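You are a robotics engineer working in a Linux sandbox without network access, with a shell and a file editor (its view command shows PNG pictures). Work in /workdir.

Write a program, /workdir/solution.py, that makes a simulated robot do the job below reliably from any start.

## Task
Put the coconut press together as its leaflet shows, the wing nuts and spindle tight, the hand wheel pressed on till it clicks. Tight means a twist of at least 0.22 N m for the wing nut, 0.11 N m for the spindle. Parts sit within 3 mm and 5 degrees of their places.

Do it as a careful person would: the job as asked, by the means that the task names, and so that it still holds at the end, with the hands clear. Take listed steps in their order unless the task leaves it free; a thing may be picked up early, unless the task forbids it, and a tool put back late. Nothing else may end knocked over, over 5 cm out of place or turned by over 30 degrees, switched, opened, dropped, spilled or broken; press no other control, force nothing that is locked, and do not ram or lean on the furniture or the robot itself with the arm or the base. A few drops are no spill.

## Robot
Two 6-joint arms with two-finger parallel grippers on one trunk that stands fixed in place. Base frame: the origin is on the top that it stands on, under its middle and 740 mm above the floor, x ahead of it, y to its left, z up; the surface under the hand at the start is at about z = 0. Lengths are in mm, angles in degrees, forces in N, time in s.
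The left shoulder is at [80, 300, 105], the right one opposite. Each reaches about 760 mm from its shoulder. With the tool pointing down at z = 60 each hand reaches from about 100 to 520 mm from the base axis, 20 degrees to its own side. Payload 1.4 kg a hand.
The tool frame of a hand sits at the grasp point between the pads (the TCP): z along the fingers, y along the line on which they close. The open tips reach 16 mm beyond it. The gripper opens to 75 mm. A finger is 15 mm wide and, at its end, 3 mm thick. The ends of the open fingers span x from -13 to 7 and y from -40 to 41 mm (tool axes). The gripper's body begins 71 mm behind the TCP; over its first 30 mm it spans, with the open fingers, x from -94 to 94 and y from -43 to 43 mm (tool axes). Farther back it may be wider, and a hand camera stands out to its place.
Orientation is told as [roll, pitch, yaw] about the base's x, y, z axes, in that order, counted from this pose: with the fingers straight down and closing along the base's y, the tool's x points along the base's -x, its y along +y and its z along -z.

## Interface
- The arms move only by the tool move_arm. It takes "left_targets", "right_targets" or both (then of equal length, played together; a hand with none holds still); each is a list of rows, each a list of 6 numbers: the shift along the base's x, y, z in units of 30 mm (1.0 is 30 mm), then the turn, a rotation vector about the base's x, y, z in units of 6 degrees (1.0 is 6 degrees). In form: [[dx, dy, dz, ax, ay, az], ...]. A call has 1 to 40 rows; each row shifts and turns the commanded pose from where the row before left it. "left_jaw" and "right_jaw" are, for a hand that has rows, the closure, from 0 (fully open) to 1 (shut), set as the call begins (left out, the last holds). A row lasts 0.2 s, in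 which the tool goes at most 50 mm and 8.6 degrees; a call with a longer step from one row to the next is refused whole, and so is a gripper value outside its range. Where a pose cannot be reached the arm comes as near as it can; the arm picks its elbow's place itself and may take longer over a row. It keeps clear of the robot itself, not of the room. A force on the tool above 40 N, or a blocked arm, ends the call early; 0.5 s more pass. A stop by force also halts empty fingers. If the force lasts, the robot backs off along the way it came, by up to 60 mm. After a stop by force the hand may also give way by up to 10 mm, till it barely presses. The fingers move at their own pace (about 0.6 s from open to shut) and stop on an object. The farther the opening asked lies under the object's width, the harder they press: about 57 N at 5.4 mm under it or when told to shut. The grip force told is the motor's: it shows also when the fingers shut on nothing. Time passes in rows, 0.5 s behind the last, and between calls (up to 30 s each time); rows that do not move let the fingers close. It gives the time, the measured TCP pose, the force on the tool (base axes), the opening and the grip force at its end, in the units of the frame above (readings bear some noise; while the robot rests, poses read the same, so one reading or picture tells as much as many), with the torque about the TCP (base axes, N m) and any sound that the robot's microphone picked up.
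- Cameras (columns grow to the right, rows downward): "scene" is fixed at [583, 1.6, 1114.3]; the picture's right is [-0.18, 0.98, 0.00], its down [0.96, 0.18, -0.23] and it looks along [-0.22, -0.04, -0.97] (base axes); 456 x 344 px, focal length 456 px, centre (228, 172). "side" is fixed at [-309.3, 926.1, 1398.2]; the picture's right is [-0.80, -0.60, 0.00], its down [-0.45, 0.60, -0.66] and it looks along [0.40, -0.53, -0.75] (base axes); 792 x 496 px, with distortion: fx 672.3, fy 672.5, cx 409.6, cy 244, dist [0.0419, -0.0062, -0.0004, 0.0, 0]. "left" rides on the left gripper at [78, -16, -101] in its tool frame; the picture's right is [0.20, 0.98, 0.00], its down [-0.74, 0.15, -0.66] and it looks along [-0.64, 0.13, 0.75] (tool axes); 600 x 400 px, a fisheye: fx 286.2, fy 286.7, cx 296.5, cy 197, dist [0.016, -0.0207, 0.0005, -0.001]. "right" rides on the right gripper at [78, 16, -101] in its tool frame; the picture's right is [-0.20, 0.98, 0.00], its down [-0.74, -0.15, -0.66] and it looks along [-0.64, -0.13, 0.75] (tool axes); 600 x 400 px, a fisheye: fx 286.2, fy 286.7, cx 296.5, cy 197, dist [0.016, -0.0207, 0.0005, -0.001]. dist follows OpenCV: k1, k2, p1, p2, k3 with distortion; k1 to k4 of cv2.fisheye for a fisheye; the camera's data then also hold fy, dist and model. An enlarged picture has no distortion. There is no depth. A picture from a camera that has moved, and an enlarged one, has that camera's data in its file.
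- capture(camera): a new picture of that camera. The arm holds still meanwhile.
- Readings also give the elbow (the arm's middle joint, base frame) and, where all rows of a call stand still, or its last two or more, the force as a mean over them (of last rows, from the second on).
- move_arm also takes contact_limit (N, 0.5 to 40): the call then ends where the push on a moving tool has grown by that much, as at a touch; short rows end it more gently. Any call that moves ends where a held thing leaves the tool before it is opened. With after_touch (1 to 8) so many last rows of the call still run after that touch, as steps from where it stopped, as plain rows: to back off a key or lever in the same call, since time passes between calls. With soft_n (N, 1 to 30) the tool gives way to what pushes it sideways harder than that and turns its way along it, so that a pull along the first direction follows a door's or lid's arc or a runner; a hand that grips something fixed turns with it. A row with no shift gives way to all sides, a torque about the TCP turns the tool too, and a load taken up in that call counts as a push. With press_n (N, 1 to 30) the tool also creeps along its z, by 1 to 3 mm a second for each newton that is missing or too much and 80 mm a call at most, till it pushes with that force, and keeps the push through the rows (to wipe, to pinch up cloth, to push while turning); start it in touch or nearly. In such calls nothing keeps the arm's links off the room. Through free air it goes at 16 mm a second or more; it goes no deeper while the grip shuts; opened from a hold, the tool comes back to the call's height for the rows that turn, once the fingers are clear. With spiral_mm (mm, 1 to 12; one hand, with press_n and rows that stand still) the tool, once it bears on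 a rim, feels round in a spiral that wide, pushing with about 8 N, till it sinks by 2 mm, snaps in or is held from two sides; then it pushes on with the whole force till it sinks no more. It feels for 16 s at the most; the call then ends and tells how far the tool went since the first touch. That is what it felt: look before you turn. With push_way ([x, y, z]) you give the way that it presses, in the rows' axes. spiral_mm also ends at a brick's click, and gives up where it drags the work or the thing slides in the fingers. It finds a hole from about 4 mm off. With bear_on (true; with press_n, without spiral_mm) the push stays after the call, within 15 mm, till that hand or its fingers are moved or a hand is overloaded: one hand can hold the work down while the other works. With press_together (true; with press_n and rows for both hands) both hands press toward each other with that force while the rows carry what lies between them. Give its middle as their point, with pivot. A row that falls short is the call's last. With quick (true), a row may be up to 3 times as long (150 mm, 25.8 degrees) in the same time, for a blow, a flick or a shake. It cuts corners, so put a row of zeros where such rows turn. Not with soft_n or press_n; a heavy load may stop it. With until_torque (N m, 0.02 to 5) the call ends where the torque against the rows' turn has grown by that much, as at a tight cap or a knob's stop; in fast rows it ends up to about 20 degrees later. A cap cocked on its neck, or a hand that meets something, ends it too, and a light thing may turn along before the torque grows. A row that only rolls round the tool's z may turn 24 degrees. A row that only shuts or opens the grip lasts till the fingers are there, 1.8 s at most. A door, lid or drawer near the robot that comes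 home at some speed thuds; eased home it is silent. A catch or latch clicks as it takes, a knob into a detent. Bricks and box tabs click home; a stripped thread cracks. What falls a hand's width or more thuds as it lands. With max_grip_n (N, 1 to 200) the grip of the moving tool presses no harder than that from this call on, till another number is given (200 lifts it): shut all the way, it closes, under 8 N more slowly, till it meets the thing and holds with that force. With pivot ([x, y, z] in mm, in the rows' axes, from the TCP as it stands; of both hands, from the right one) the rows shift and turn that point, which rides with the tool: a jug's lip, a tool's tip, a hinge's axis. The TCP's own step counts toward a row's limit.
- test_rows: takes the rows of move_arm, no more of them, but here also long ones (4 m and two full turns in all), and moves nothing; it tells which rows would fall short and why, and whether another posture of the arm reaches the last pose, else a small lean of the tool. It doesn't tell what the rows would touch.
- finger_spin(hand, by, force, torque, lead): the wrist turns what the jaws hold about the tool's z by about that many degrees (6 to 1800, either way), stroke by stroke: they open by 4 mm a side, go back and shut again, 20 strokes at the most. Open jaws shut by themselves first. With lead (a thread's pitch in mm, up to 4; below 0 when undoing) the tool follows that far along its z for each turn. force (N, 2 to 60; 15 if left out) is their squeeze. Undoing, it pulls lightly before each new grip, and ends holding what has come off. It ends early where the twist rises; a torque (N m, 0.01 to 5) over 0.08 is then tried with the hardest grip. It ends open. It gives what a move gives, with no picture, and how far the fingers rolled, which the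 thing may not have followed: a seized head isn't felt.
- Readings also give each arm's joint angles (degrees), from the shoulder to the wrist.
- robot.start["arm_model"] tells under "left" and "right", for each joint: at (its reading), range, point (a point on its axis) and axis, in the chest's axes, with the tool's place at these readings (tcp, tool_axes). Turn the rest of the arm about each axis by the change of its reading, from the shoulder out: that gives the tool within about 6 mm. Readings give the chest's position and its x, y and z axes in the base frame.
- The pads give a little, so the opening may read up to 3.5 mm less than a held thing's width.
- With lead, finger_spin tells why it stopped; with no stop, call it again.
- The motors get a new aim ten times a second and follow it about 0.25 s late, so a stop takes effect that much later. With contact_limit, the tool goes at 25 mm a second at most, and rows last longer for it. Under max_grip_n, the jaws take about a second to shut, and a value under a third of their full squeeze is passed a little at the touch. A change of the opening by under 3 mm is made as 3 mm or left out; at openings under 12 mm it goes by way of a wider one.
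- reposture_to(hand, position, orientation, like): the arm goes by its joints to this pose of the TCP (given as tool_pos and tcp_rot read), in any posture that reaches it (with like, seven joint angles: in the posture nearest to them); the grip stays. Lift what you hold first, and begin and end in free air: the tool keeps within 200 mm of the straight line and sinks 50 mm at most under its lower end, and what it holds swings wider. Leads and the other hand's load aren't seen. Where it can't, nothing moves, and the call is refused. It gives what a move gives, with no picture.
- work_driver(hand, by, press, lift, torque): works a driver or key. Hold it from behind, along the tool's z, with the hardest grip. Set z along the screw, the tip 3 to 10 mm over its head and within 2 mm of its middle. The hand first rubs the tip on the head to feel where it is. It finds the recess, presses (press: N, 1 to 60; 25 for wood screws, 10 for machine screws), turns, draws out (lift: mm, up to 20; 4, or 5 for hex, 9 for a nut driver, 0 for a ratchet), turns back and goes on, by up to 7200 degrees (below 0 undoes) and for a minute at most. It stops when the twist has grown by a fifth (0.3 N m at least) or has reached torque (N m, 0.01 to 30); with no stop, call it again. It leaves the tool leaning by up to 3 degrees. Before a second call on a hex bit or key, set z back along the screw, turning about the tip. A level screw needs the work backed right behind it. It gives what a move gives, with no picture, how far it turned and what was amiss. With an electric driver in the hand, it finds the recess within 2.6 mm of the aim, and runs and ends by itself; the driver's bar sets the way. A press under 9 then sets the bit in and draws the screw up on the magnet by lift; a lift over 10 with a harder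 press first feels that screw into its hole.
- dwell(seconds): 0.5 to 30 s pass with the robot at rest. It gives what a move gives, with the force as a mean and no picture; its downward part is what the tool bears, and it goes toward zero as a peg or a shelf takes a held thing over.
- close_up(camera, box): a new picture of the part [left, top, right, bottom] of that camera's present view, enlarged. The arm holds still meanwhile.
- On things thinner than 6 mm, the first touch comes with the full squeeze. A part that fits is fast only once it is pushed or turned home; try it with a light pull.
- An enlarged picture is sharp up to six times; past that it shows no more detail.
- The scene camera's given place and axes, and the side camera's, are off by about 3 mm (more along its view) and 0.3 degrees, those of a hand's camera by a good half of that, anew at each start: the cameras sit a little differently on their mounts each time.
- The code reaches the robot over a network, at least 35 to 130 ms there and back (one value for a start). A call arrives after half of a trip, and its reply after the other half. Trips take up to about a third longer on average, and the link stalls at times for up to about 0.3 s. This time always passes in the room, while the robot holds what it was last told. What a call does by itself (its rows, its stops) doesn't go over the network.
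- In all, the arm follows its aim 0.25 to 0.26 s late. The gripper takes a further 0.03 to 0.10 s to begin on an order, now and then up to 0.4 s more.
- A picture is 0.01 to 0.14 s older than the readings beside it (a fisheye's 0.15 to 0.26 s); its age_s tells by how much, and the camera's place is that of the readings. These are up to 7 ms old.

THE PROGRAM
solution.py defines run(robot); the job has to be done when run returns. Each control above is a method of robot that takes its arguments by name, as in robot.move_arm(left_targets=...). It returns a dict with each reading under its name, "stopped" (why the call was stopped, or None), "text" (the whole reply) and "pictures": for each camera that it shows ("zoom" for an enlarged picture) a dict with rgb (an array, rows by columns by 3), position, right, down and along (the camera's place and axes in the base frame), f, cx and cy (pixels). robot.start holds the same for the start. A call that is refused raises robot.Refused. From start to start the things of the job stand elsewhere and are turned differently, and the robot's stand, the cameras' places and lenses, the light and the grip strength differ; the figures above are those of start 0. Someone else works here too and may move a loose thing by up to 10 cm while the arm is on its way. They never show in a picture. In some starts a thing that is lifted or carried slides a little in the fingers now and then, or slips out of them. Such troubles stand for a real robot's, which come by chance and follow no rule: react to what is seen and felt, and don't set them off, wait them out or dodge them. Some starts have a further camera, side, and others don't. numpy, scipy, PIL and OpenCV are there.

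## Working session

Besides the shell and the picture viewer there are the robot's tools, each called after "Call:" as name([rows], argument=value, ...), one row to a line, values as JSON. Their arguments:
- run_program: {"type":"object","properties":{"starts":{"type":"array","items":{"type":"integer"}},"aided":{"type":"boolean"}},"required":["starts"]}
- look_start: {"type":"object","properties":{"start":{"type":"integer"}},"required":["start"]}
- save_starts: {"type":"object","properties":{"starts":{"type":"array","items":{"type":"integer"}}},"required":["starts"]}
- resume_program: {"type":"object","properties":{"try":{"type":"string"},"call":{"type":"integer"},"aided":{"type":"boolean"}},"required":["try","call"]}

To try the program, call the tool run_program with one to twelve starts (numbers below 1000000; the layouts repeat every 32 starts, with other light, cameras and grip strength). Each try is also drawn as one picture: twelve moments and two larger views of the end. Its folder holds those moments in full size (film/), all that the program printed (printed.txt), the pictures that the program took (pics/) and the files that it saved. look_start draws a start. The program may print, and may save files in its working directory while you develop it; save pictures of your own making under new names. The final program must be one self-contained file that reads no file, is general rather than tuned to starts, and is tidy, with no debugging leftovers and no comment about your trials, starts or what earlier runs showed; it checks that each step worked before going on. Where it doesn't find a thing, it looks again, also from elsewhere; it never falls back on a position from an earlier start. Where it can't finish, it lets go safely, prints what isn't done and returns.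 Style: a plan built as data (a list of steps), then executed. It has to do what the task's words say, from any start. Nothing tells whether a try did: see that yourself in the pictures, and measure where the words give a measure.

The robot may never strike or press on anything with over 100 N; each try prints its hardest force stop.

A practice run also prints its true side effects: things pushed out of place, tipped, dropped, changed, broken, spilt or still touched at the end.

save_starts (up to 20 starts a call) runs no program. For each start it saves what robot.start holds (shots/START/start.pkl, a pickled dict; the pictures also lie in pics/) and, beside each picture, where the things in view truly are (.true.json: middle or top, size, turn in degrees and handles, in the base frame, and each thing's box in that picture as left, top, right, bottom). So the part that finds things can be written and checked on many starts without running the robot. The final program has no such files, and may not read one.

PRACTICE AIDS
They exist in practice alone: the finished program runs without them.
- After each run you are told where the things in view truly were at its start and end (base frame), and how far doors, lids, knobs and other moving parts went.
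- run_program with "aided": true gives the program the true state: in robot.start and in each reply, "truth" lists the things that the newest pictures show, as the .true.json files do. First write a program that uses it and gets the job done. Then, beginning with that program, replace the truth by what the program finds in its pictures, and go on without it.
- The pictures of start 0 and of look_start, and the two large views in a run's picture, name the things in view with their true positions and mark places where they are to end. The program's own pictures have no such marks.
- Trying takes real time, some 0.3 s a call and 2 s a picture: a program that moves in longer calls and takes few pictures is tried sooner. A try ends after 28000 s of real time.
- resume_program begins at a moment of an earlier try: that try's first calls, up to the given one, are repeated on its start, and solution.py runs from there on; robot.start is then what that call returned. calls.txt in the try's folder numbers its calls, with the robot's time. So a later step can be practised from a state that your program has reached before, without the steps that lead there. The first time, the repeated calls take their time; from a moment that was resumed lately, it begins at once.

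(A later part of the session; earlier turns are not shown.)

```bash
cd /workdir && wc -l src/*.py dev/*.py && cat src/00_head.py src/10_geometry.py src/20_parts.py
```

```text
    10 src/00_head.py
   199 src/10_geometry.py
   159 src/20_parts.py
   224 src/30_view.py
    89 src/40_belief.py
    44 src/45_hand.py
   230 src/50_arm.py
   263 src/60_world.py
   146 src/70_plan.py
    82 dev/base0.py
    25 dev/c_stage1.py
    40 dev/campose.py
    24 dev/colours.py
    30 dev/errfit.py
    37 dev/fingers.py
    24 dev/grid.py
    12 dev/harness.py
    15 dev/lib.py
    62 dev/measure.py
     9 dev/mont.py
    15 dev/plot.py
    34 dev/shapes0.py
    14 dev/t_fric.py
    23 dev/t_servo.py
    27 dev/t_stiff.py
     7 dev/truth.py
  1844 total
import copy
import functools
import itertools

import cv2
import numpy as np
from scipy import ndimage
from scipy.sparse.csgraph import dijkstra
from scipy.spatial import ConvexHull

# ---------------------------------------------------------------- geometry (mm, degrees)

X, Y, Z = np.eye(3)


def unit(v):
    return v / (np.linalg.norm(v, axis=-1, keepdims=True) + 1e-12)


def rot(vector):
    """Rotation matrix of a rotation vector in degrees."""
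    return cv2.Rodrigues(np.radians(np.asarray(vector, float)))[0]


def rotvec(R):
    v = np.array([R[2, 1] - R[1, 2], R[0, 2] - R[2, 0], R[1, 0] - R[0, 1]]) / 2
    sine = np.linalg.norm(v)
    return v / (sine + 1e-15) * np.degrees(np.arctan2(sine, (np.trace(R[:3, :3]) - 1) / 2))


def spin(axis, angle):
    """Rotation matrices about axis 0, 1 or 2, for an array of angles."""
    angle = np.radians(angle)
    i, j = (axis + 1) % 3, (axis + 2) % 3
    R = np.zeros(np.shape(angle) + (3, 3))
    R[..., axis, axis] = 1
    R[..., i, i] = R[..., j, j] = np.cos(angle)
    R[..., j, i] = np.sin(angle)
    R[..., i, j] = -R[..., j, i]
    return R


def frame(p=(0, 0, 0), R=np.eye(3)):
    T = np.zeros(np.broadcast_shapes(np.shape(p)[:-1], R.shape[:-2]) + (4, 4))
    T[..., :3, :3], T[..., :3, 3], T[..., 3, 3] = R, p, 1
    return T


def flat(x, y, yaw=0.0, z=0.0):
    """An upright frame."""
    return frame((x, y, z), rot(Z * yaw))


def inv(T):
    return np.linalg.inv(T)


def apply(T, points):
    return np.asarray(points) @ T[:3, :3].T + T[:3, 3]


def nudge(T, d):
    """T shifted by d[:3] and turned about its own origin by d[3:], both in the outer axes."""
    return frame(T[:3, 3] + d[:3], rot(d[3:]) @ T[:3, :3])


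def shifted(T, d):
    return frame(T[..., :3, 3] + d, T[..., :3, :3])


def between(A, B):
    """The nudge that takes A to B."""
    return np.r_[B[:3, 3] - A[:3, 3], rotvec(B[:3, :3] @ A[:3, :3].T)]


def yaw_of(T):
    return np.degrees(np.arctan2(T[1, 0], T[0, 0]))


def lean_of(T):
    return np.degrees(np.arccos(np.clip(T[2, 2], -1, 1)))


def wrap(angle, period=360.0):
    return (angle + period / 2) % period - period / 2


def circle(radius, z=0.0, count=24, centre=(0, 0)):
    a = np.arange(count) * 2 * np.pi / count
    return np.c_[centre[0] + radius * np.cos(a), centre[1] + radius * np.sin(a), np.full(count, z)]


def box(x, y, z):
    return np.array([(a, b, c) for a in x for b in y for c in z], float)


class Shape:
    """A rigid thing: turned profiles, convex blocks, and the sharp edges that show in pictures.

    A profile is (x, y, [(r, z, sharp), ...]), listed outward, upward and then inward;
    lines are open chains of points.
    """
    STEP, NEAR = 1.0, 64.0

    def __init__(self, lathes=(), blocks=(), lines=()):
        self.lathes, self.blocks, self.lines = lathes, [np.array(b, float) for b in blocks], lines
        self.planes = [np.unique(ConvexHull(b).equations.round(5), axis=0) for b in self.blocks]
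        self.cones = np.array([(x, y, *a[:2], *b[:2]) for x, y, profile in lathes
                               for a, b in zip(profile, profile[1:])], float).reshape(-1, 6)
        chains = [np.array(line, float) for line in lines]
        for x, y, profile in lathes:
            for r, z, sharp in profile:
                if sharp:
                    ring = circle(r, z, max(12, int(2 * np.pi * r / self.STEP)), (x, y))
                    chains.append(np.vstack([ring, ring[:1]]))
        pieces = [(*self._along(a, b), k) for k, chain in enumerate(chains) for a, b in zip(chain, chain[1:])]
        self.points = np.vstack([p for p, _, _ in pieces] or [np.zeros((0, 3))])
        self.ways = np.vstack([w for _, w, _ in pieces] or [np.zeros((0, 3))])
        self.edge = np.concatenate([np.full(len(p), k) for p, _, k in pieces] or [np.zeros(0, int)])
        self.chains = len(chains)
        self.pieces = self.blocks + [np.vstack([circle(r, z, 16, (x, y)) for r, z, _ in profile])
                                     for x, y, profile in lathes]
        corners = np.vstack(self.pieces)
        self.corners = corners[ConvexHull(corners).vertices]
        self.low, self.high = corners.min(0), corners.max(0)
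        self.centre = (self.low + self.high) / 2
        self.radius = np.linalg.norm(corners - self.centre, axis=1).max()
        rims = [circle(r, z, int(r / 2) + 4, (x, y)) for x, y, r0, z0, r1, z1 in self.cones
                for r, z in np.linspace((r0, z0), (r1, z1), int(np.hypot(r1 - r0, z1 - z0) / 14) + 2)]
        skin = np.vstack([self.corners, self.points[::6]] + rims)
        self.skin = skin[np.unique(np.round(skin / 7), axis=0, return_index=True)[1]]
        self.sections = [self._section(profile) for _, _, profile in lathes]

    def _section(self, profile):
        """Distances from a profile, on a grid of half millimetres."""
        points = np.array(profile, float)[:, :2]
        if points[-1, 0] == 0:
            points = np.vstack([points, (0, points[0, 1])])
        low = np.array([0, points[:, 1].min() - self.NEAR])
        solid = np.zeros((2 * (points.max(0) + self.NEAR - low)).astype(int)[::-1] + 1, np.uint8)
        cv2.fillPoly(solid, [np.round(2 * (points - low)).astype(np.int32)], 1)
        return low[1], ndimage.distance_transform_edt(solid == 0).T / 2

    def distance(self, points):
        """How far points lie from the solid; beyond NEAR it may be too little."""
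        far = np.linalg.norm(points - points.clip(self.low, self.high), axis=1)
        near = far < self.NEAR
        p = points[near]
        found = [(p @ planes[:, :3].T + planes[:, 3]).max(1) for planes in self.planes]
        for (x, y, _), (floor, grid) in zip(self.lathes, self.sections):
            r, z = np.hypot(p[:, 0] - x, p[:, 1] - y), p[:, 2] - floor
            found.append(grid[(2 * r + 0.5).astype(int).clip(0, grid.shape[0] - 1),
                              (2 * z + 0.5).astype(int).clip(0, grid.shape[1] - 1)])
        far[near] = np.maximum(far[near], np.min(found, axis=0))
        return far

    def _along(self, a, b):
        count = max(1, round(np.linalg.norm(b - a) / self.STEP))
        t = (np.arange(count)[:, None] + 0.5) / count
        return a + t * (b - a), np.tile(unit(b - a), (count, 1))

    def outline(self, eye):
        """Points, directions and edge numbers of the edges and silhouettes for this eye point."""
        points, ways, edge = [self.points], [self.ways], [self.edge]
        for k, (x, y, r0, z0, r1, z1) in enumerate(self.cones):
            if z1 - z0 < 1.5:
                continue
            c = (r0 + (r1 - r0) / (z1 - z0) * (eye[2] - z0)) / (np.hypot(eye[0] - x, eye[1] - y) + 1e-9)
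            if abs(c) < 0.98:
                for side in (0, 1):
                    a = np.arctan2(eye[1] - y, eye[0] - x) + (2 * side - 1) * np.arccos(c)
                    p, w = self._along(np.array([x + r0 * np.cos(a), y + r0 * np.sin(a), z0]),
                                       np.array([x + r1 * np.cos(a), y + r1 * np.sin(a), z1]))
                    points.append(p)
                    ways.append(w)
                    edge.append(np.full(len(p), self.chains + 2 * k + side))
        return np.vstack(points), np.vstack(ways), np.concatenate(edge)

    def hides(self, points, eye, start=1.2):
        """Which points does this solid hide from the eye?"""
        way = eye - points
        length = np.linalg.norm(way, axis=1)
        way = way / length[:, None]
        hidden = np.zeros(len(points), bool)
        near = np.linalg.norm(np.cross(self.centre - points, way), axis=1) < self.radius + 1
        if not near.any():
            return hidden
        p, w, length = points[near], way[near], length[near, None]
        hit = np.zeros(len(p), bool)
        with np.errstate(all="ignore"):
            for planes in self.planes:
                height, rate = p @ planes[:, :3].T + planes[:, 3] + 0.15, w @ planes[:, :3].T
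                t = -height / rate
                enter = np.where(rate < 0, t, start).max(1).clip(start)
                hit |= enter < np.where(rate >= 0, t, length).min(1)
            if len(self.cones):
                x, y, r0, z0, r1, z1 = self.cones.T
                z1 = np.where(z1 == z0, z0 + 0.02, z1)
                slope = (r1 - r0) / (z1 - z0)
                px, py = p[:, :1] - x, p[:, 1:2] - y
                r, dr = r0 - 0.15 * np.sign(z1 - z0) + slope * (p[:, 2:] - z0), slope * w[:, 2:]
                a = w[:, :1] ** 2 + w[:, 1:2] ** 2 - dr ** 2
                b = px * w[:, :1] + py * w[:, 1:2] - r * dr
                root = np.sqrt(b * b - a * (px ** 2 + py ** 2 - r ** 2))
                for t in ((-b - root) / a, (-b + root) / a):
                    share = (p[:, 2:] + t * w[:, 2:] - z0) / (z1 - z0)
                    hit |= ((t > start) & (t < length) & (share >= 0) & (share <= 1)).any(1)
        hidden[near] = hit
        return hidden
# ---------------------------------------------------------------- the parts' shapes

def loop(points):
    return list(points) + [points[0]]


def rectangle(x, y, z):
    return loop([(x[0], y[0], z), (x[1], y[0], z), (x[1], y[1], z), (x[0], y[1], z)])


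def turned(*profile):
    return Shape([(0, 0, profile)])


DECK, SHOULDER, STUD_TOP, POST_X = 52.0, 156.0, 182.0, 90.0
RING_Y, PLATE = -104.5, 4.0
CORNERS = list(itertools.product((-1, 1), repeat=2))


def make_stand():
    """Origin on the table midway between the posts; the beaker's ring lies along -y."""
    posts = [(s * POST_X, 0, [(9, DECK, 1), (9, SHOULDER, 1), (4.9, SHOULDER, 0), (4.9, STUD_TOP - 1, 0),
                              (3.9, STUD_TOP, 1), (0, STUD_TOP, 0)]) for s in (-1, 1)]
    pegs = [(50 * a, 50 * b, [(3.6, DECK, 1), (3.6, DECK + 7, 0), (1.2, DECK + 13, 0), (0, DECK + 13, 0)])
            for a, b in CORNERS]
    ring = [(0, RING_Y, [(27, PLATE, 1), (27, 9.5, 0), (24.2, 9.5, 1), (24.2, PLATE, 1)])]
    wood, plate = ((-111.3, 111.3), (-75.2, 75.2)), ((-114.3, 114.3), (-137.3, 78.8))
    lines = [rectangle(*wood, DECK - 0.4), rectangle(*wood, PLATE + 0.5), rectangle(*plate, PLATE - 0.6)]
    lines += [[(111 * a, 75 * b, PLATE), (111 * a, 75 * b, DECK)] for a, b in CORNERS]
    return Shape(posts + pegs + ring, [box(*wood, (PLATE, DECK - 0.4)), box(*plate, (0, PLATE - 0.6))], lines)


def make_pan():
    """The spout points along -y."""
    dish = [(0, 0, 0), (66, 0, 1), (66, 19, 1), (63, 19, 1), (63, 2.7, 1), (4, 2.7, 1), (4, 7.5, 0),
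            (2, 10.5, 0), (0, 10.5, 0)]
    studs = [(x, y, [(2.9, 2.7, 1), (2.9, 7.5, 0), (1, 12.5, 0)]) for x, y, _ in circle(52.2, 0, 6)]
    lines = [[(10.5 * s, -66, z), (10.5 * s, -97.8, z)] for s in (-1, 1) for z in (0, 11.6)]
    lines.append([(-10.5, -97.8, 11.6), (-10.5, -97.8, 0), (10.5, -97.8, 0), (10.5, -97.8, 11.6)])
    return Shape([(0, 0, dish)] + studs, [box((-10.5, 10.5), (-97.8, -65), (0, 11.6))], lines)


def make_crossbar():
    size = ((-106, 106), (-16, 16))
    boss = (0, 0, [(14.2, 11.6, 1), (14.2, 21.6, 1), (8.2, 21.6, 1), (7.2, 20.6, 0), (7.2, 12, 0)])
    holes = [(s * POST_X, 0, [(5.6, 11.6, 1), (5.6, 11.2, 0)]) for s in (-1, 1)]
    lines = [rectangle(*size, z) for z in (0, 11.6)]
    lines += [[(106 * a, 16 * b, 0), (106 * a, 16 * b, 11.6)] for a, b in CORNERS]
    return Shape([boss] + holes, [box(*size, (0, 11.6))], lines)


def make_nut():
    """The wings lie along x."""
    wing = ((10.4, 3.8), (19.9, 8.2), (22.1, 20.9), (20.6, 23.7), (14.1, 23.7), (10.4, 15.9))
    faces = [[(s * x, y, z) for x, z in wing] for s in (-1, 1) for y in (-2, 2)]
    hub = [(5.3, 0, 0), (10.4, 0, 1), (10.4, 15.9, 1), (5.3, 15.9, 1), (5.3, 0, 0)]
    return Shape([(0, 0, hub)], [faces[0] + faces[1], faces[2] + faces[3]], faces)


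def make_wheel():
    """Six lobes, one of them along x."""
    a = np.arange(49) * np.pi / 24
    r = 25 + 1.8 * np.cos(6 * a)
    rims = [np.c_[r * np.cos(a), r * np.sin(a), np.full(49, z)] for z in (14, 24.3)]
    core = np.vstack([circle(r, z, 6) for r, z in ((26, 14), (26, 24.3))])
    return Shape([(0, 0, [(0, 0, 0), (11.4, 0, 1), (11.4, 14, 0)])], [core], rims)


def make_leaflet():
    """A board that leans back along x."""
    face = [(-96, -210, 3), (-96, 210, 3), (56, 210, 263), (56, -210, 263)]
    return Shape([], [face + [(x, y, z) for x, z in ((96, 0), (62, 260)) for y in (-210, 210)]], [loop(face)])


class Kind:
    """What a part looks like and how it may lie.

    colours: points in the part with the colour that they show;
    fold: how often it repeats in a turn about its z (0 for a round part);
    rests: the turns from upright in which it can lie on the table.
    """

    def __init__(self, shape, colours, fold=0, rests=((0, 0, 0),)):
        self.shape, self.fold = shape, fold
        self.colours = [(name, np.array(points, float)) for name, points in colours.items()]
        self.rests = [self._resting(rot(turn)) for turn in rests]

    def _resting(self, R):
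        middle = R @ [0, 0, self.shape.centre[2]]
        return frame((-middle[0], -middle[1], -(self.shape.corners @ R[2]).min()), R)

    def marks(self, rest):
        """The coloured points of the part lying at rest, and points of the table around it."""
        marks = [(name, apply(rest, points)) for name, points in self.colours]
        if all(name != "table" for name, _ in marks):
            z = marks[0][1][:, 2].mean()
            foot, ways = apply(rest, self.shape.corners)[:, :2], circle(1, 0, 16)[:, :2]
            foot = foot[(ways @ foot.T).argmax(1)] + (6 + z / 2) * ways
            foot = np.vstack([foot, foot[:1]])
            run = np.r_[0, np.cumsum(np.linalg.norm(np.diff(foot, axis=0), axis=1))]
            at = np.arange(16) / 16 * run[-1]
            marks.append(("table", np.c_[np.interp(at, run, foot[:, 0]), np.interp(at, run, foot[:, 1]), [z] * 16]))
        return marks

    def period(self, rest):
        """The turn on the table after which it looks the same (0: any)."""
        return 360 if rest[2, 2] ** 2 < 0.99 else 360 / self.fold if self.fold else 0


def rings(*sizes):
    return np.vstack([circle(r, z, 8) for r, z in sizes])


KINDS = {
    "stand": Kind(make_stand(), {"wood": box((-95, -45, 0, 45, 95), (-62, 0, 62), (DECK,)),
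                                 "pale": box((-95, -50, 50, 95), (-127, -110), (PLATE,))}, 1),
    "leaflet": Kind(make_leaflet(), {"print": [(-96 + 152 * t, y, 3 + 260 * t) for t in (0.1, 0.35, 0.6, 0.85)
                                               for y in (-180, -110, -35, 35, 110, 180)],
                                     "table": [(-108, y, 0) for y in range(-200, 201, 50)]
                                     + [(-85, y, 0) for y in (-235, -225, 225, 235)]}, 1),
    "pan": Kind(make_pan(), {"pale": np.vstack([rings((58, 10), (25, 4)), box((-3, 3), (-75, -90), (6,))])}, 1),
    "crossbar": Kind(make_crossbar(), {"red": box((-100, -70, -45, -25, 25, 45, 70, 100), (-9, 9), (10,))}, 2),
    "piston": Kind(turned((0, 0, 0), (43.3, 0, 1), (43.5, 26, 1), (12, 26, 1), (12, 43.5, 0), (10.3, 46, 1),
                          (0, 46, 0)), {"blue": rings((37, 16), (18, 24))}),
    "sieve": Kind(turned((0, 0, 0), (43, 0, 1), (43, 3.6, 1), (8, 3.6, 1), (8, 18, 1), (5, 21, 1), (0, 21, 0)),
                  {"brass": rings((37, 4), (18, 4))}),
    "bag": Kind(turned((0, 0, 0), (35.6, 0, 1), (40.3, 5, 0), (41.3, 22, 0), (40.3, 40, 1), (32.5, 47.4, 0),
                       (10.7, 51.5, 1), (10.7, 53, 0), (12.6, 65, 1), (0, 65, 0)),
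                {"cream": rings((33, 32), (16, 48))}),
    "cylinder": Kind(turned((45, 0, 0), (48, 1.4, 1), (47, 3, 0), (47, 85, 0), (48, 86.4, 1), (45, 87.1, 1),
                            (45, 0, 1)), {"steel": rings((40, 20), (40, 72), (20, 48))}),
    "block": Kind(turned((0, 0, 0), (32, 0, 1), (32, 28, 1), (8.2, 28, 1), (7.4, 27, 0), (7.4, 2, 0)),
                  {"wood": rings((26, 16), (17, 24))}),
    "beaker": Kind(turned((0, 0, 0), (22.6, 0, 1), (25.6, 36, 0), (26.2, 36, 1), (26.2, 38.3, 1), (24, 38.3, 1),
                          (24, 36, 1), (21, 2, 0), (0, 2, 0)), {"grey": rings((17, 24), (8, 16))}),
    "wheel": Kind(make_wheel(), {"black": rings((19, 20), (8, 20))}, 6),
    "nut": Kind(make_nut(), {"brass": np.vstack([circle(7.5, 12, 6), box((-17, -12, 12, 17), (0,), (16,))])}, 2),
    "spindle": Kind(turned((0, 0, 0), (5, 0, 1), (6.6, 2, 0), (6.6, 50, 0), (13.7, 50, 1), (13.7, 64, 1),
                           (4.8, 64, 0), (4.8, 74, 0), (3.8, 75, 1), (0, 75, 0)),
                    {"metal": np.vstack([box((0,), (0,), range(6, 72, 8)), box((0,), (-8, 8), (54, 60))])},
                    rests=((0, 81.6, 0),)),
}

# The middle and the spread of: red over blue, green over both and brightness (as logarithms,
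# against the table top), and the amount of fine detail.
COLOURS = {
    "table": ((0, 0, -0.1, 0), (0.11, 0.055, 0.55, 1)),
    "wood": ((0.8, -0.07, -0.45, 0), (0.4, 0.11, 0.6, 1)),
    "brass": ((1.0, 0.15, -0.35, 0), (0.55, 0.14, 0.8, 1)),
    "red": ((1.15, -0.45, -0.7, 0), (0.6, 0.25, 0.65, 1)),
    "blue": ((-0.55, -0.05, -0.3, 0), (0.33, 0.1, 0.6, 1)),
    "pale": ((0.29, -0.045, 0.25, 0), (0.15, 0.06, 0.65, 1)),
    "cream": ((0.41, -0.02, 0.2, 0), (0.12, 0.05, 0.6, 1)),
    "grey": ((0.32, -0.04, -0.25, 0), (0.15, 0.06, 0.6, 1)),
    "black": ((0.26, -0.04, -1.15, 0), (0.18, 0.08, 0.5, 1)),
    "steel": ((0.08, -0.02, -0.75, 0.07), (0.18, 0.07, 0.55, 0.06)),
    "metal": ((0.23, -0.04, -0.25, 0.07), (0.15, 0.06, 0.95, 0.055)),
    "print": ((0.38, -0.04, 0, 0.07), (0.28, 0.12, 0.9, 0.052)),
}
```

```bash
cd /workdir && cat src/30_view.py src/40_belief.py src/45_hand.py
```

```text
# ---------------------------------------------------------------- pictures

class View:
    """One picture with its lens; pose is the camera's frame (right, down, along) as told."""

    def __init__(self, picture):
        self.f = np.array([picture["f"], picture.get("fy", picture["f"])])
        self.centre = np.array([picture["cx"], picture["cy"]]) - 0.5
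        self.dist, self.fisheye = picture.get("dist"), picture.get("model") == "fisheye"
        u, _, v = np.linalg.svd(np.c_[picture["right"], picture["down"], picture["along"]])
        self.pose = frame(picture["position"], u @ v)
        self._develop(picture["rgb"].astype(np.float32))

    def _develop(self, rgb):
        self.rgb, self.size = rgb, np.array(rgb.shape[1::-1])
        level = np.log(rgb * np.float32(110 / max(np.percentile(rgb[::4, ::4], 75), 20)) + 22)
        grey = level.mean(2)
        tone = np.dstack([grey, 1.2 * (level[..., 0] - level[..., 2]), 1.6 * (level[..., 1] - grey)])
        self.tone = cv2.GaussianBlur(tone, (0, 0), 0.7)
        self._strength, self._halved = None, None

    def halved(self, times=1):
        """The same view with half as many pixels each way."""
        if times <= 0 or self.size.min() < 80:
            return self
        if self._halved is None:
            small = self._halved = copy.copy(self)
            small.f, small.centre = self.f / 2, self.centre / 2
            small._develop(cv2.pyrDown(self.rgb))
        return self._halved.halved(times - 1)

    def colours(self):
        level = np.log(cv2.GaussianBlur(self.rgb, (0, 0), 0.6) + 8)
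        red, green, blue = np.moveaxis(level, 2, 0)
        grey = level.mean(2)
        detail = cv2.blur(np.abs(grey - cv2.blur(grey, (5, 5))).clip(0, 0.12), (13, 13))
        return np.dstack([red - blue, green - (red + blue) / 2, grey, detail])

    def project(self, points):
        """Pixels of points that are given in the camera's frame."""
        xy, z, k = points[..., :2], points[..., 2:], self.dist
        if self.fisheye:
            r = np.linalg.norm(xy, axis=-1, keepdims=True) + 1e-9
            t = np.arctan2(r, z).clip(0, 1.45)
            uv = xy / r * t * (1 + t * t * (k[0] + t * t * (k[1] + t * t * (k[2] + t * t * k[3]))))
        else:
            uv = xy / np.maximum(z, 1e-3)
            if k is not None:
                r2 = (uv ** 2).sum(-1, keepdims=True).clip(0, 2)
                uv = (uv * (1 + r2 * (k[0] + r2 * (k[1] + r2 * k[4])) + 2 * (uv @ [k[3], k[2]])[..., None])
                      + r2 * np.array([k[3], k[2]]))
        return uv * self.f + self.centre

    def shows(self, points, margin=3):
        uv = self.project(points)
        inside = ((uv > margin) & (uv < self.size - 1 - margin)).all(-1) & (points[..., 2] > 10)
        if self.fisheye:
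            inside &= unit(points)[..., 2] > 0.5
        return inside

    def slopes(self, points):
        """How the pixels move with the points (n x 2 x 3)."""
        uv = self.project(points)
        return np.stack([(self.project(points + 0.01 * e) - uv) / 0.01 for e in (X, Y, Z)], -1)

    def sample(self, image, uv):
        shape = uv.shape[:-1]
        uv = uv.reshape(-1, 2).astype(np.float32)
        uv = np.vstack([uv, np.zeros((-len(uv) % 512, 2), np.float32)]).reshape(-1, 512, 2)
        out = cv2.remap(image, uv, None, cv2.INTER_LINEAR, borderMode=cv2.BORDER_REPLICATE)
        return out.reshape(-1, *image.shape[2:])[:np.prod(shape)].reshape(*shape, *image.shape[2:])

    def find_edges(self, uv, normals, reach):
        """For each pixel, how far along its normal the likeliest edge lies, and how clear that is."""
        s = np.arange(-np.ceil(1.6 * reach + 2), np.ceil(1.6 * reach + 2) + 0.1, 0.5)
        along = normals[:, ::-1] * [1, -1]
        line = uv[:, None] + s[:, None] * normals[:, None]
        tone = sum(self.sample(self.tone, line + t * along[:, None]) for t in (-1.4, 0, 1.4)) / 3
        step = np.linalg.norm(tone[:, 2:] - tone[:, :-2], axis=2)
        s, mid = s[2:-2], step[:, 1:-1]
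        peak = (mid >= step[:, :-2]) & (mid > step[:, 2:])
        merit = np.where(peak, mid / (mid + 0.12) * np.exp(-0.5 * (s / reach) ** 2), 0)
        k, rows = merit.argmax(1), np.arange(len(uv))
        a, b, c = step[rows, k], step[rows, k + 1], step[rows, k + 2]
        offset = s[k] + 0.25 * ((a - c) / np.minimum(a - 2 * b + c, -1e-6)).clip(-1, 1)
        return offset, np.where(peak[rows, k], ((b - 0.015) / 0.04).clip(0, 1), 0)

    def strength(self):
        """Edge strength above its surroundings, for eight directions of the normal, spread over a few pixels."""
        if self._strength is None:
            gx, gy = (cv2.Sobel(self.tone, cv2.CV_32F, *d) / 8 for d in ((1, 0), (0, 1)))
            xx, xy, yy = (cv2.GaussianBlur((a * b).sum(2), (0, 0), 0.8) for a, b in ((gx, gx), (gx, gy), (gy, gy)))
            size = np.sqrt(xx + yy + 1e-12)
            clear, maps = ((size - 0.015) / (size + 0.05)).clip(0), []
            for a in np.arange(8) * np.pi / 4:
                m = clear * (((xx - yy) * float(np.cos(a)) + 2 * xy * float(np.sin(a))) / size ** 2).clip(0) ** 2
                m = cv2.GaussianBlur(m, (0, 0), 1.2)
                maps.append(m - 0.8 * cv2.blur(m, (25, 25)))
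            self._strength = np.array(maps)
        return self._strength

    def score(self, uv, normals):
        """Mean edge strength under sets of pixels (... x n x 2) with the given normals (n x 2)."""
        way = np.round(np.arctan2(normals[..., 1], normals[..., 0]) * 8 / np.pi).astype(int) % 8
        u, v = np.moveaxis(np.round(uv).astype(int), -1, 0)
        inside = (u >= 0) & (u < self.size[0]) & (v >= 0) & (v < self.size[1])
        return (self.strength()[way, v * inside, u * inside] * inside).mean(-1)

    def edges_of(self, shape, pose, spacing):
        """The edges of a shape at pose that face the camera: points (camera frame), normals, edge numbers."""
        eye = inv(pose)[:3, 3]
        points, ways, edge = shape.outline(eye)
        seen = apply(pose, points)
        step = self.project(seen + 0.1 * ways @ pose[:3, :3].T) - self.project(seen)
        run = np.cumsum(np.linalg.norm(step, axis=1).clip(0, 1) * 10 * shape.STEP / spacing)
        keep = np.flatnonzero((np.diff(np.floor(run), prepend=0) > 0) & self.shows(seen))
        keep = keep[~shape.hides(points[keep], eye)]
        return seen[keep], unit(step[keep])[:, ::-1] * [1, -1], edge[keep]

    def motion(self, points, pivot):
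        """How pixels move when their points are nudged about the pivot (n x 2 x 6)."""
        slopes = self.slopes(points)
        return np.concatenate([slopes, np.radians(np.cross((points - pivot)[:, None], slopes))], 2)


class Screen:
    """What stands in a camera's way, in its frame: placed shapes and balls (x, y, z, radius)."""

    def __init__(self, shapes, balls):
        self.shapes, self.balls = [(shape, inv(pose)) for shape, pose in shapes], balls

    def hides(self, points):
        length = np.linalg.norm(points, axis=1, keepdims=True)
        centres, radii = self.balls[:, :3], self.balls[:, 3]
        along = ((points / length) @ centres.T).clip(0, length)
        square = (centres ** 2).sum(1) - 2 * along * ((points / length) @ centres.T) + along ** 2
        hidden = (square < radii ** 2).any(1)
        for shape, back in self.shapes:
            hidden[~hidden] = shape.hides(apply(back, points[~hidden]), back[:3, 3])
        return hidden


class Fit:
    """Shapes that belong together, laid on the edges of a picture.

    pose is their frame in the camera's; spread is its covariance before the picture was seen.
    """
    MODEL_ERROR = 0.25

    def __init__(self, view, members, pose, screen):
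        self.view, self.members, self.pose, self.screen = view, members, pose, screen
        self.count, self.match, self.H, self.pull = 0, 0.0, np.zeros((6, 6)), np.zeros(6)

    def visible(self, view, pose, spacing=3.0):
        placed = [(shape, pose @ offset) for shape, offset in self.members]
        found = []
        for k, (shape, where) in enumerate(placed):
            points, normals, edge = view.edges_of(shape, where, spacing)
            keep = ~Screen(placed[:k] + placed[k + 1:], np.zeros((0, 4))).hides(points)
            found.append((points[keep], normals[keep], edge[keep] + 1000 * k))
        points, normals, edge = (np.concatenate(column) for column in zip(*found))
        keep = ~self.screen.hides(points)
        return points[keep], normals[keep], edge[keep]

    def choose(self, poses, shifts):
        """Start from whichever of the poses matches best under one of the shifts."""
        size = self.members[0][0].radius * self.view.f[0] / np.linalg.norm(self.pose[:3, 3])
        view, best = self.view.halved(int(np.log2(max(size / 36, 1)))), -1
        for pose in poses:
            points, normals, _ = self.visible(view, pose)
            if len(points) > 8:
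                scores = view.score(view.project(points + shifts[:, None]), normals) / (1 + 15 / len(points))
                if scores.max() > best:
                    best, self.pose = scores.max(), shifted(pose, shifts[scores.argmax()])

    def search(self, spread):
        """Try many poses at random, from coarse to fine."""
        values, vectors = np.linalg.eigh(spread)
        root, random = vectors * np.sqrt(values.clip(0)), np.random.default_rng(0)
        points, normals, _ = self.visible(self.view, self.pose, 8)
        if len(points) < 5:
            return
        motion = np.einsum("ni,nij->nj", normals, self.view.motion(points, self.pose[:3, 3]))
        wobble, taken = np.sqrt(((motion @ root) ** 2).sum(1).mean()), np.zeros(6)
        extent = np.ptp(self.view.project(points), axis=0).max()
        share = 1.0
        while share * wobble > 1.2:
            view = self.view.halved(int(np.log2(max(min(share * wobble / 2.5, extent / 50), 1))))
            points, normals, _ = self.visible(view, self.pose)
            if len(points) < 5:
                return
            pick = random.permutation(len(points))[:260]
            points, normals = points[pick].astype(np.float32), normals[pick]
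            tries = random.normal(size=(2400 if share == 1 else 1000, 6)) * 1.2 * share
            tries[0] = 0
            moves = np.einsum("nij,kj->kni", view.motion(points, self.pose[:3, 3]), tries @ root.T, optimize=True)
            scores = view.score(view.project(points) + moves, normals)
            scores = (scores + 0.01) * np.exp(-((tries + taken) ** 2).sum(1) / 120)
            step = tries[scores.argmax()]
            self.pose, taken, share = nudge(self.pose, root @ step), taken + step, share / 2.5

    def refine(self, spread):
        """Least squares on the nearest edges; each edge may lie a little off the model."""
        view, prior, start = self.view, np.linalg.inv(spread + 1e-4 * np.eye(6)), self.pose
        for round_, reach in enumerate((3, 2.2, 1.6, 1.4)):
            if round_ % 2 == 0:
                points, normals, edge = self.visible(view, self.pose)
                if len(points) < 12:
                    return
                local, edge = apply(inv(self.pose), points), np.unique(edge, return_inverse=True)[1]
            points = apply(self.pose, local)
            offset, clear = view.find_edges(view.project(points), normals, reach)
            A = np.einsum("ni,nij->nj", normals, view.motion(points, self.pose[:3, 3]))
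            weight = clear / (1 + (offset / reach) ** 2) ** 2
            play = self.MODEL_ERROR * view.f[0] / np.linalg.norm(self.pose[:3, 3]) + 0.15
            sums = np.zeros((edge.max() + 1, 8))
            np.add.at(sums, edge, weight[:, None] * np.c_[A, offset, np.ones(len(A))])
            shared = sums[:, :6].T / (sums[:, 7] + play ** -2)
            self.H = A.T @ (weight[:, None] * A) - shared @ sums[:, :6]
            self.pull = A.T @ (weight * offset) - shared @ sums[:, 6]
            step = np.linalg.solve(self.H + prior, self.pull + prior @ between(self.pose, start))
            self.pose, self.pull = nudge(self.pose, step), self.pull - self.H @ step
        self.count = len(points)
        self.match = np.mean(clear * (np.abs(offset - A @ step) < 0.9 + play))
# ---------------------------------------------------------------- what is known, and how well

class Belief:
    """A Kalman filter over named blocks of small corrections."""

    def __init__(self):
        self.x, self.P, self.at = np.zeros(0), np.zeros((0, 0)), {}

    def __getitem__(self, key):
        return self.x[self.at[key]]

    def restart(self, key, sigma, J=None):
        """Set a block to zero, uncertain by sigma (or by a covariance) on top of what J takes from the others."""
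        sigma = np.asarray(sigma, float)
        if key not in self.at:
            self.at[key] = slice(len(self.x), len(self.x) + len(sigma))
            self.x, self.P = np.pad(self.x, (0, len(sigma))), np.pad(self.P, (0, len(sigma)))
        at = self.at[key]
        J = np.zeros((len(sigma), len(self.x))) if J is None else np.pad(J, ((0, 0), (0, len(self.x) - J.shape[1])))
        cross = J @ self.P
        own = cross @ J.T + (np.diag(sigma ** 2) if sigma.ndim == 1 else sigma)
        self.x[at], self.P[at], self.P[:, at] = 0, cross, cross.T
        self.P[at, at] = own

    def loosen(self, key, sigma, keep=1.0):
        at = self.at[key]
        self.x[at] *= keep
        self.P[at] *= keep
        self.P[:, at] *= keep
        self.P[at, at] += np.diag(np.square(sigma))

    def slope(self, pose, keys):
        """The value of the function pose, and how it changes with the blocks named."""
        T, J = pose(), np.zeros((6, len(self.x)))
        for key in set(keys):
            for i in range(len(self.x))[self.at[key]]:
                self.x[i] += 1e-3
                J[:, i] = between(T, pose()) / 1e-3
                self.x[i] -= 1e-3
        return T, J

    def learn(self, pose, keys, found, H, pull, floor):
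        """Take in a fit: pose() was found at found, with information H and the remaining pull."""
        soften = np.linalg.inv(np.eye(6) + H @ floor)
        H, pull, before = soften @ H, soften @ pull, self.x.copy()
        for _ in range(3):
            T, J = self.slope(pose, keys)
            gain = self.P @ J.T @ np.linalg.inv(np.eye(6) + H @ J @ self.P @ J.T)
            self.x = before + gain @ (H @ (between(T, found) + J @ (self.x - before)) + pull)
        self.P = self.P - gain @ H @ J @ self.P
        self.P = (self.P + self.P.T) / 2


class Thing:
    """Something with a pose: in the room, or on a parent that carries it along."""

    def __init__(self, belief, name, kind=None):
        self.belief, self.name, self.kind = belief, name, kind
        self.shape = kind.shape if kind else None
        self.local = self.parent = self.rest = None

    @property
    def known(self):
        return self.local is not None

    @property
    def keys(self):
        return [self.name] + (self.parent.keys if self.parent else [])

    def pose(self):
        T = nudge(self.local, self.belief[self.name])
        return self.parent.pose() @ T if self.parent else T

    def put(self, local, sigma, parent=None):
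        self.local, self.parent = local, parent
        self.belief.restart(self.name, sigma)
        return self

    def hang_on(self, parent, sigma):
        """Change the parent; the pose stays, and gets less sure by sigma."""
        above = parent.pose if parent else frame
        local, J = self.belief.slope(lambda: inv(above()) @ self.pose(), self.keys + (parent.keys if parent else []))
        self.local, self.parent = local, parent
        self.belief.restart(self.name, sigma, J)

    def seen_from(self, other):
        """The pose in the other's frame, and its covariance."""
        T, J = self.belief.slope(lambda: inv(other.pose()) @ self.pose(), self.keys + other.keys)
        return T, J @ self.belief.P @ J.T
# ---------------------------------------------------------------- the robot's bulk, as balls (x, y, z, radius)

FINGER = np.array([(14.5, -8, 6.5, 3), (4, -14, 7, 4), (-2, -19, 7, 5), (-22, -32, 8, 8.5), (-40, -48, 9, 15),
                   (-50, -94, 9, 20), (-63, -96, 9, 24)])          # z, x from, x to, thickness


def finger_balls():
    """The finger on the +y side of shut jaws."""
    balls = []
    for z in (14.5, 11.5, 8, 4, 0, -5, -11, -18, -26, -35, -46, -60):
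        low, high, thick = (np.interp(-z, -FINGER[:, 0], FINGER[:, k]) for k in (1, 2, 3))
        r = thick / 2
        count = int(np.ceil((high - low - thick) / max(thick, 4))) + 1
        balls += [(x, r, z, r) for x in np.linspace(low + r, high - r, count)]
    return np.array(balls)


def row_of_balls(a, b, radius, count):
    return np.c_[np.linspace(a, b, count), np.full(count, radius)]


FINGER_BALLS = finger_balls()
PALM_BALLS = np.vstack([np.c_[box((-82, -56, -30, -4), (-33, -11, 11, 33), (-84,)), np.full(16, 16)],
                        row_of_balls((-44, 0, -110), (-44, 0, -166), 32, 3), [(-82, 0, -110, 16)]])
WRIST_BALLS = np.array([(-40, 0, -5, 38), (-72, 0, 0, 38), (-45, 0, -45, 34), (0, 0, -74, 42)])


def placed(T, balls):
    """Balls carried by a frame, or by each of several."""
    centres = balls[:, :3] @ np.swapaxes(T[..., :3, :3], -1, -2) + T[..., None, :3, 3]
    return np.concatenate([centres, np.broadcast_to(balls[:, 3:], centres.shape[:-1] + (1,))], -1)


def hand_balls(gap):
    finger = FINGER_BALLS + [0, gap / 2, 0, 0]
    return np.vstack([finger, finger * [1, -1, 1, 1], PALM_BALLS])


def make_fingers():
    """The edges of the open fingers that the hand's camera sees."""
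    outer = ((8.2, 39.0, 12), (6.4, 42.5, -2), (9.3, 46.1, -24), (9.2, 54.5, -44))
    inner = ((-7, 37.5, 12), (-18.6, 37.5, -2), (-31.6, 37.5, -22), (-44, 37.5, -40))
    lines = [[(x, side * y, z) for x, y, z in line] for side in (-1, 1) for line in (outer, inner)]
    return Shape([], [box((-94, 6), (-43, 43), (-100, -71))], lines)
```

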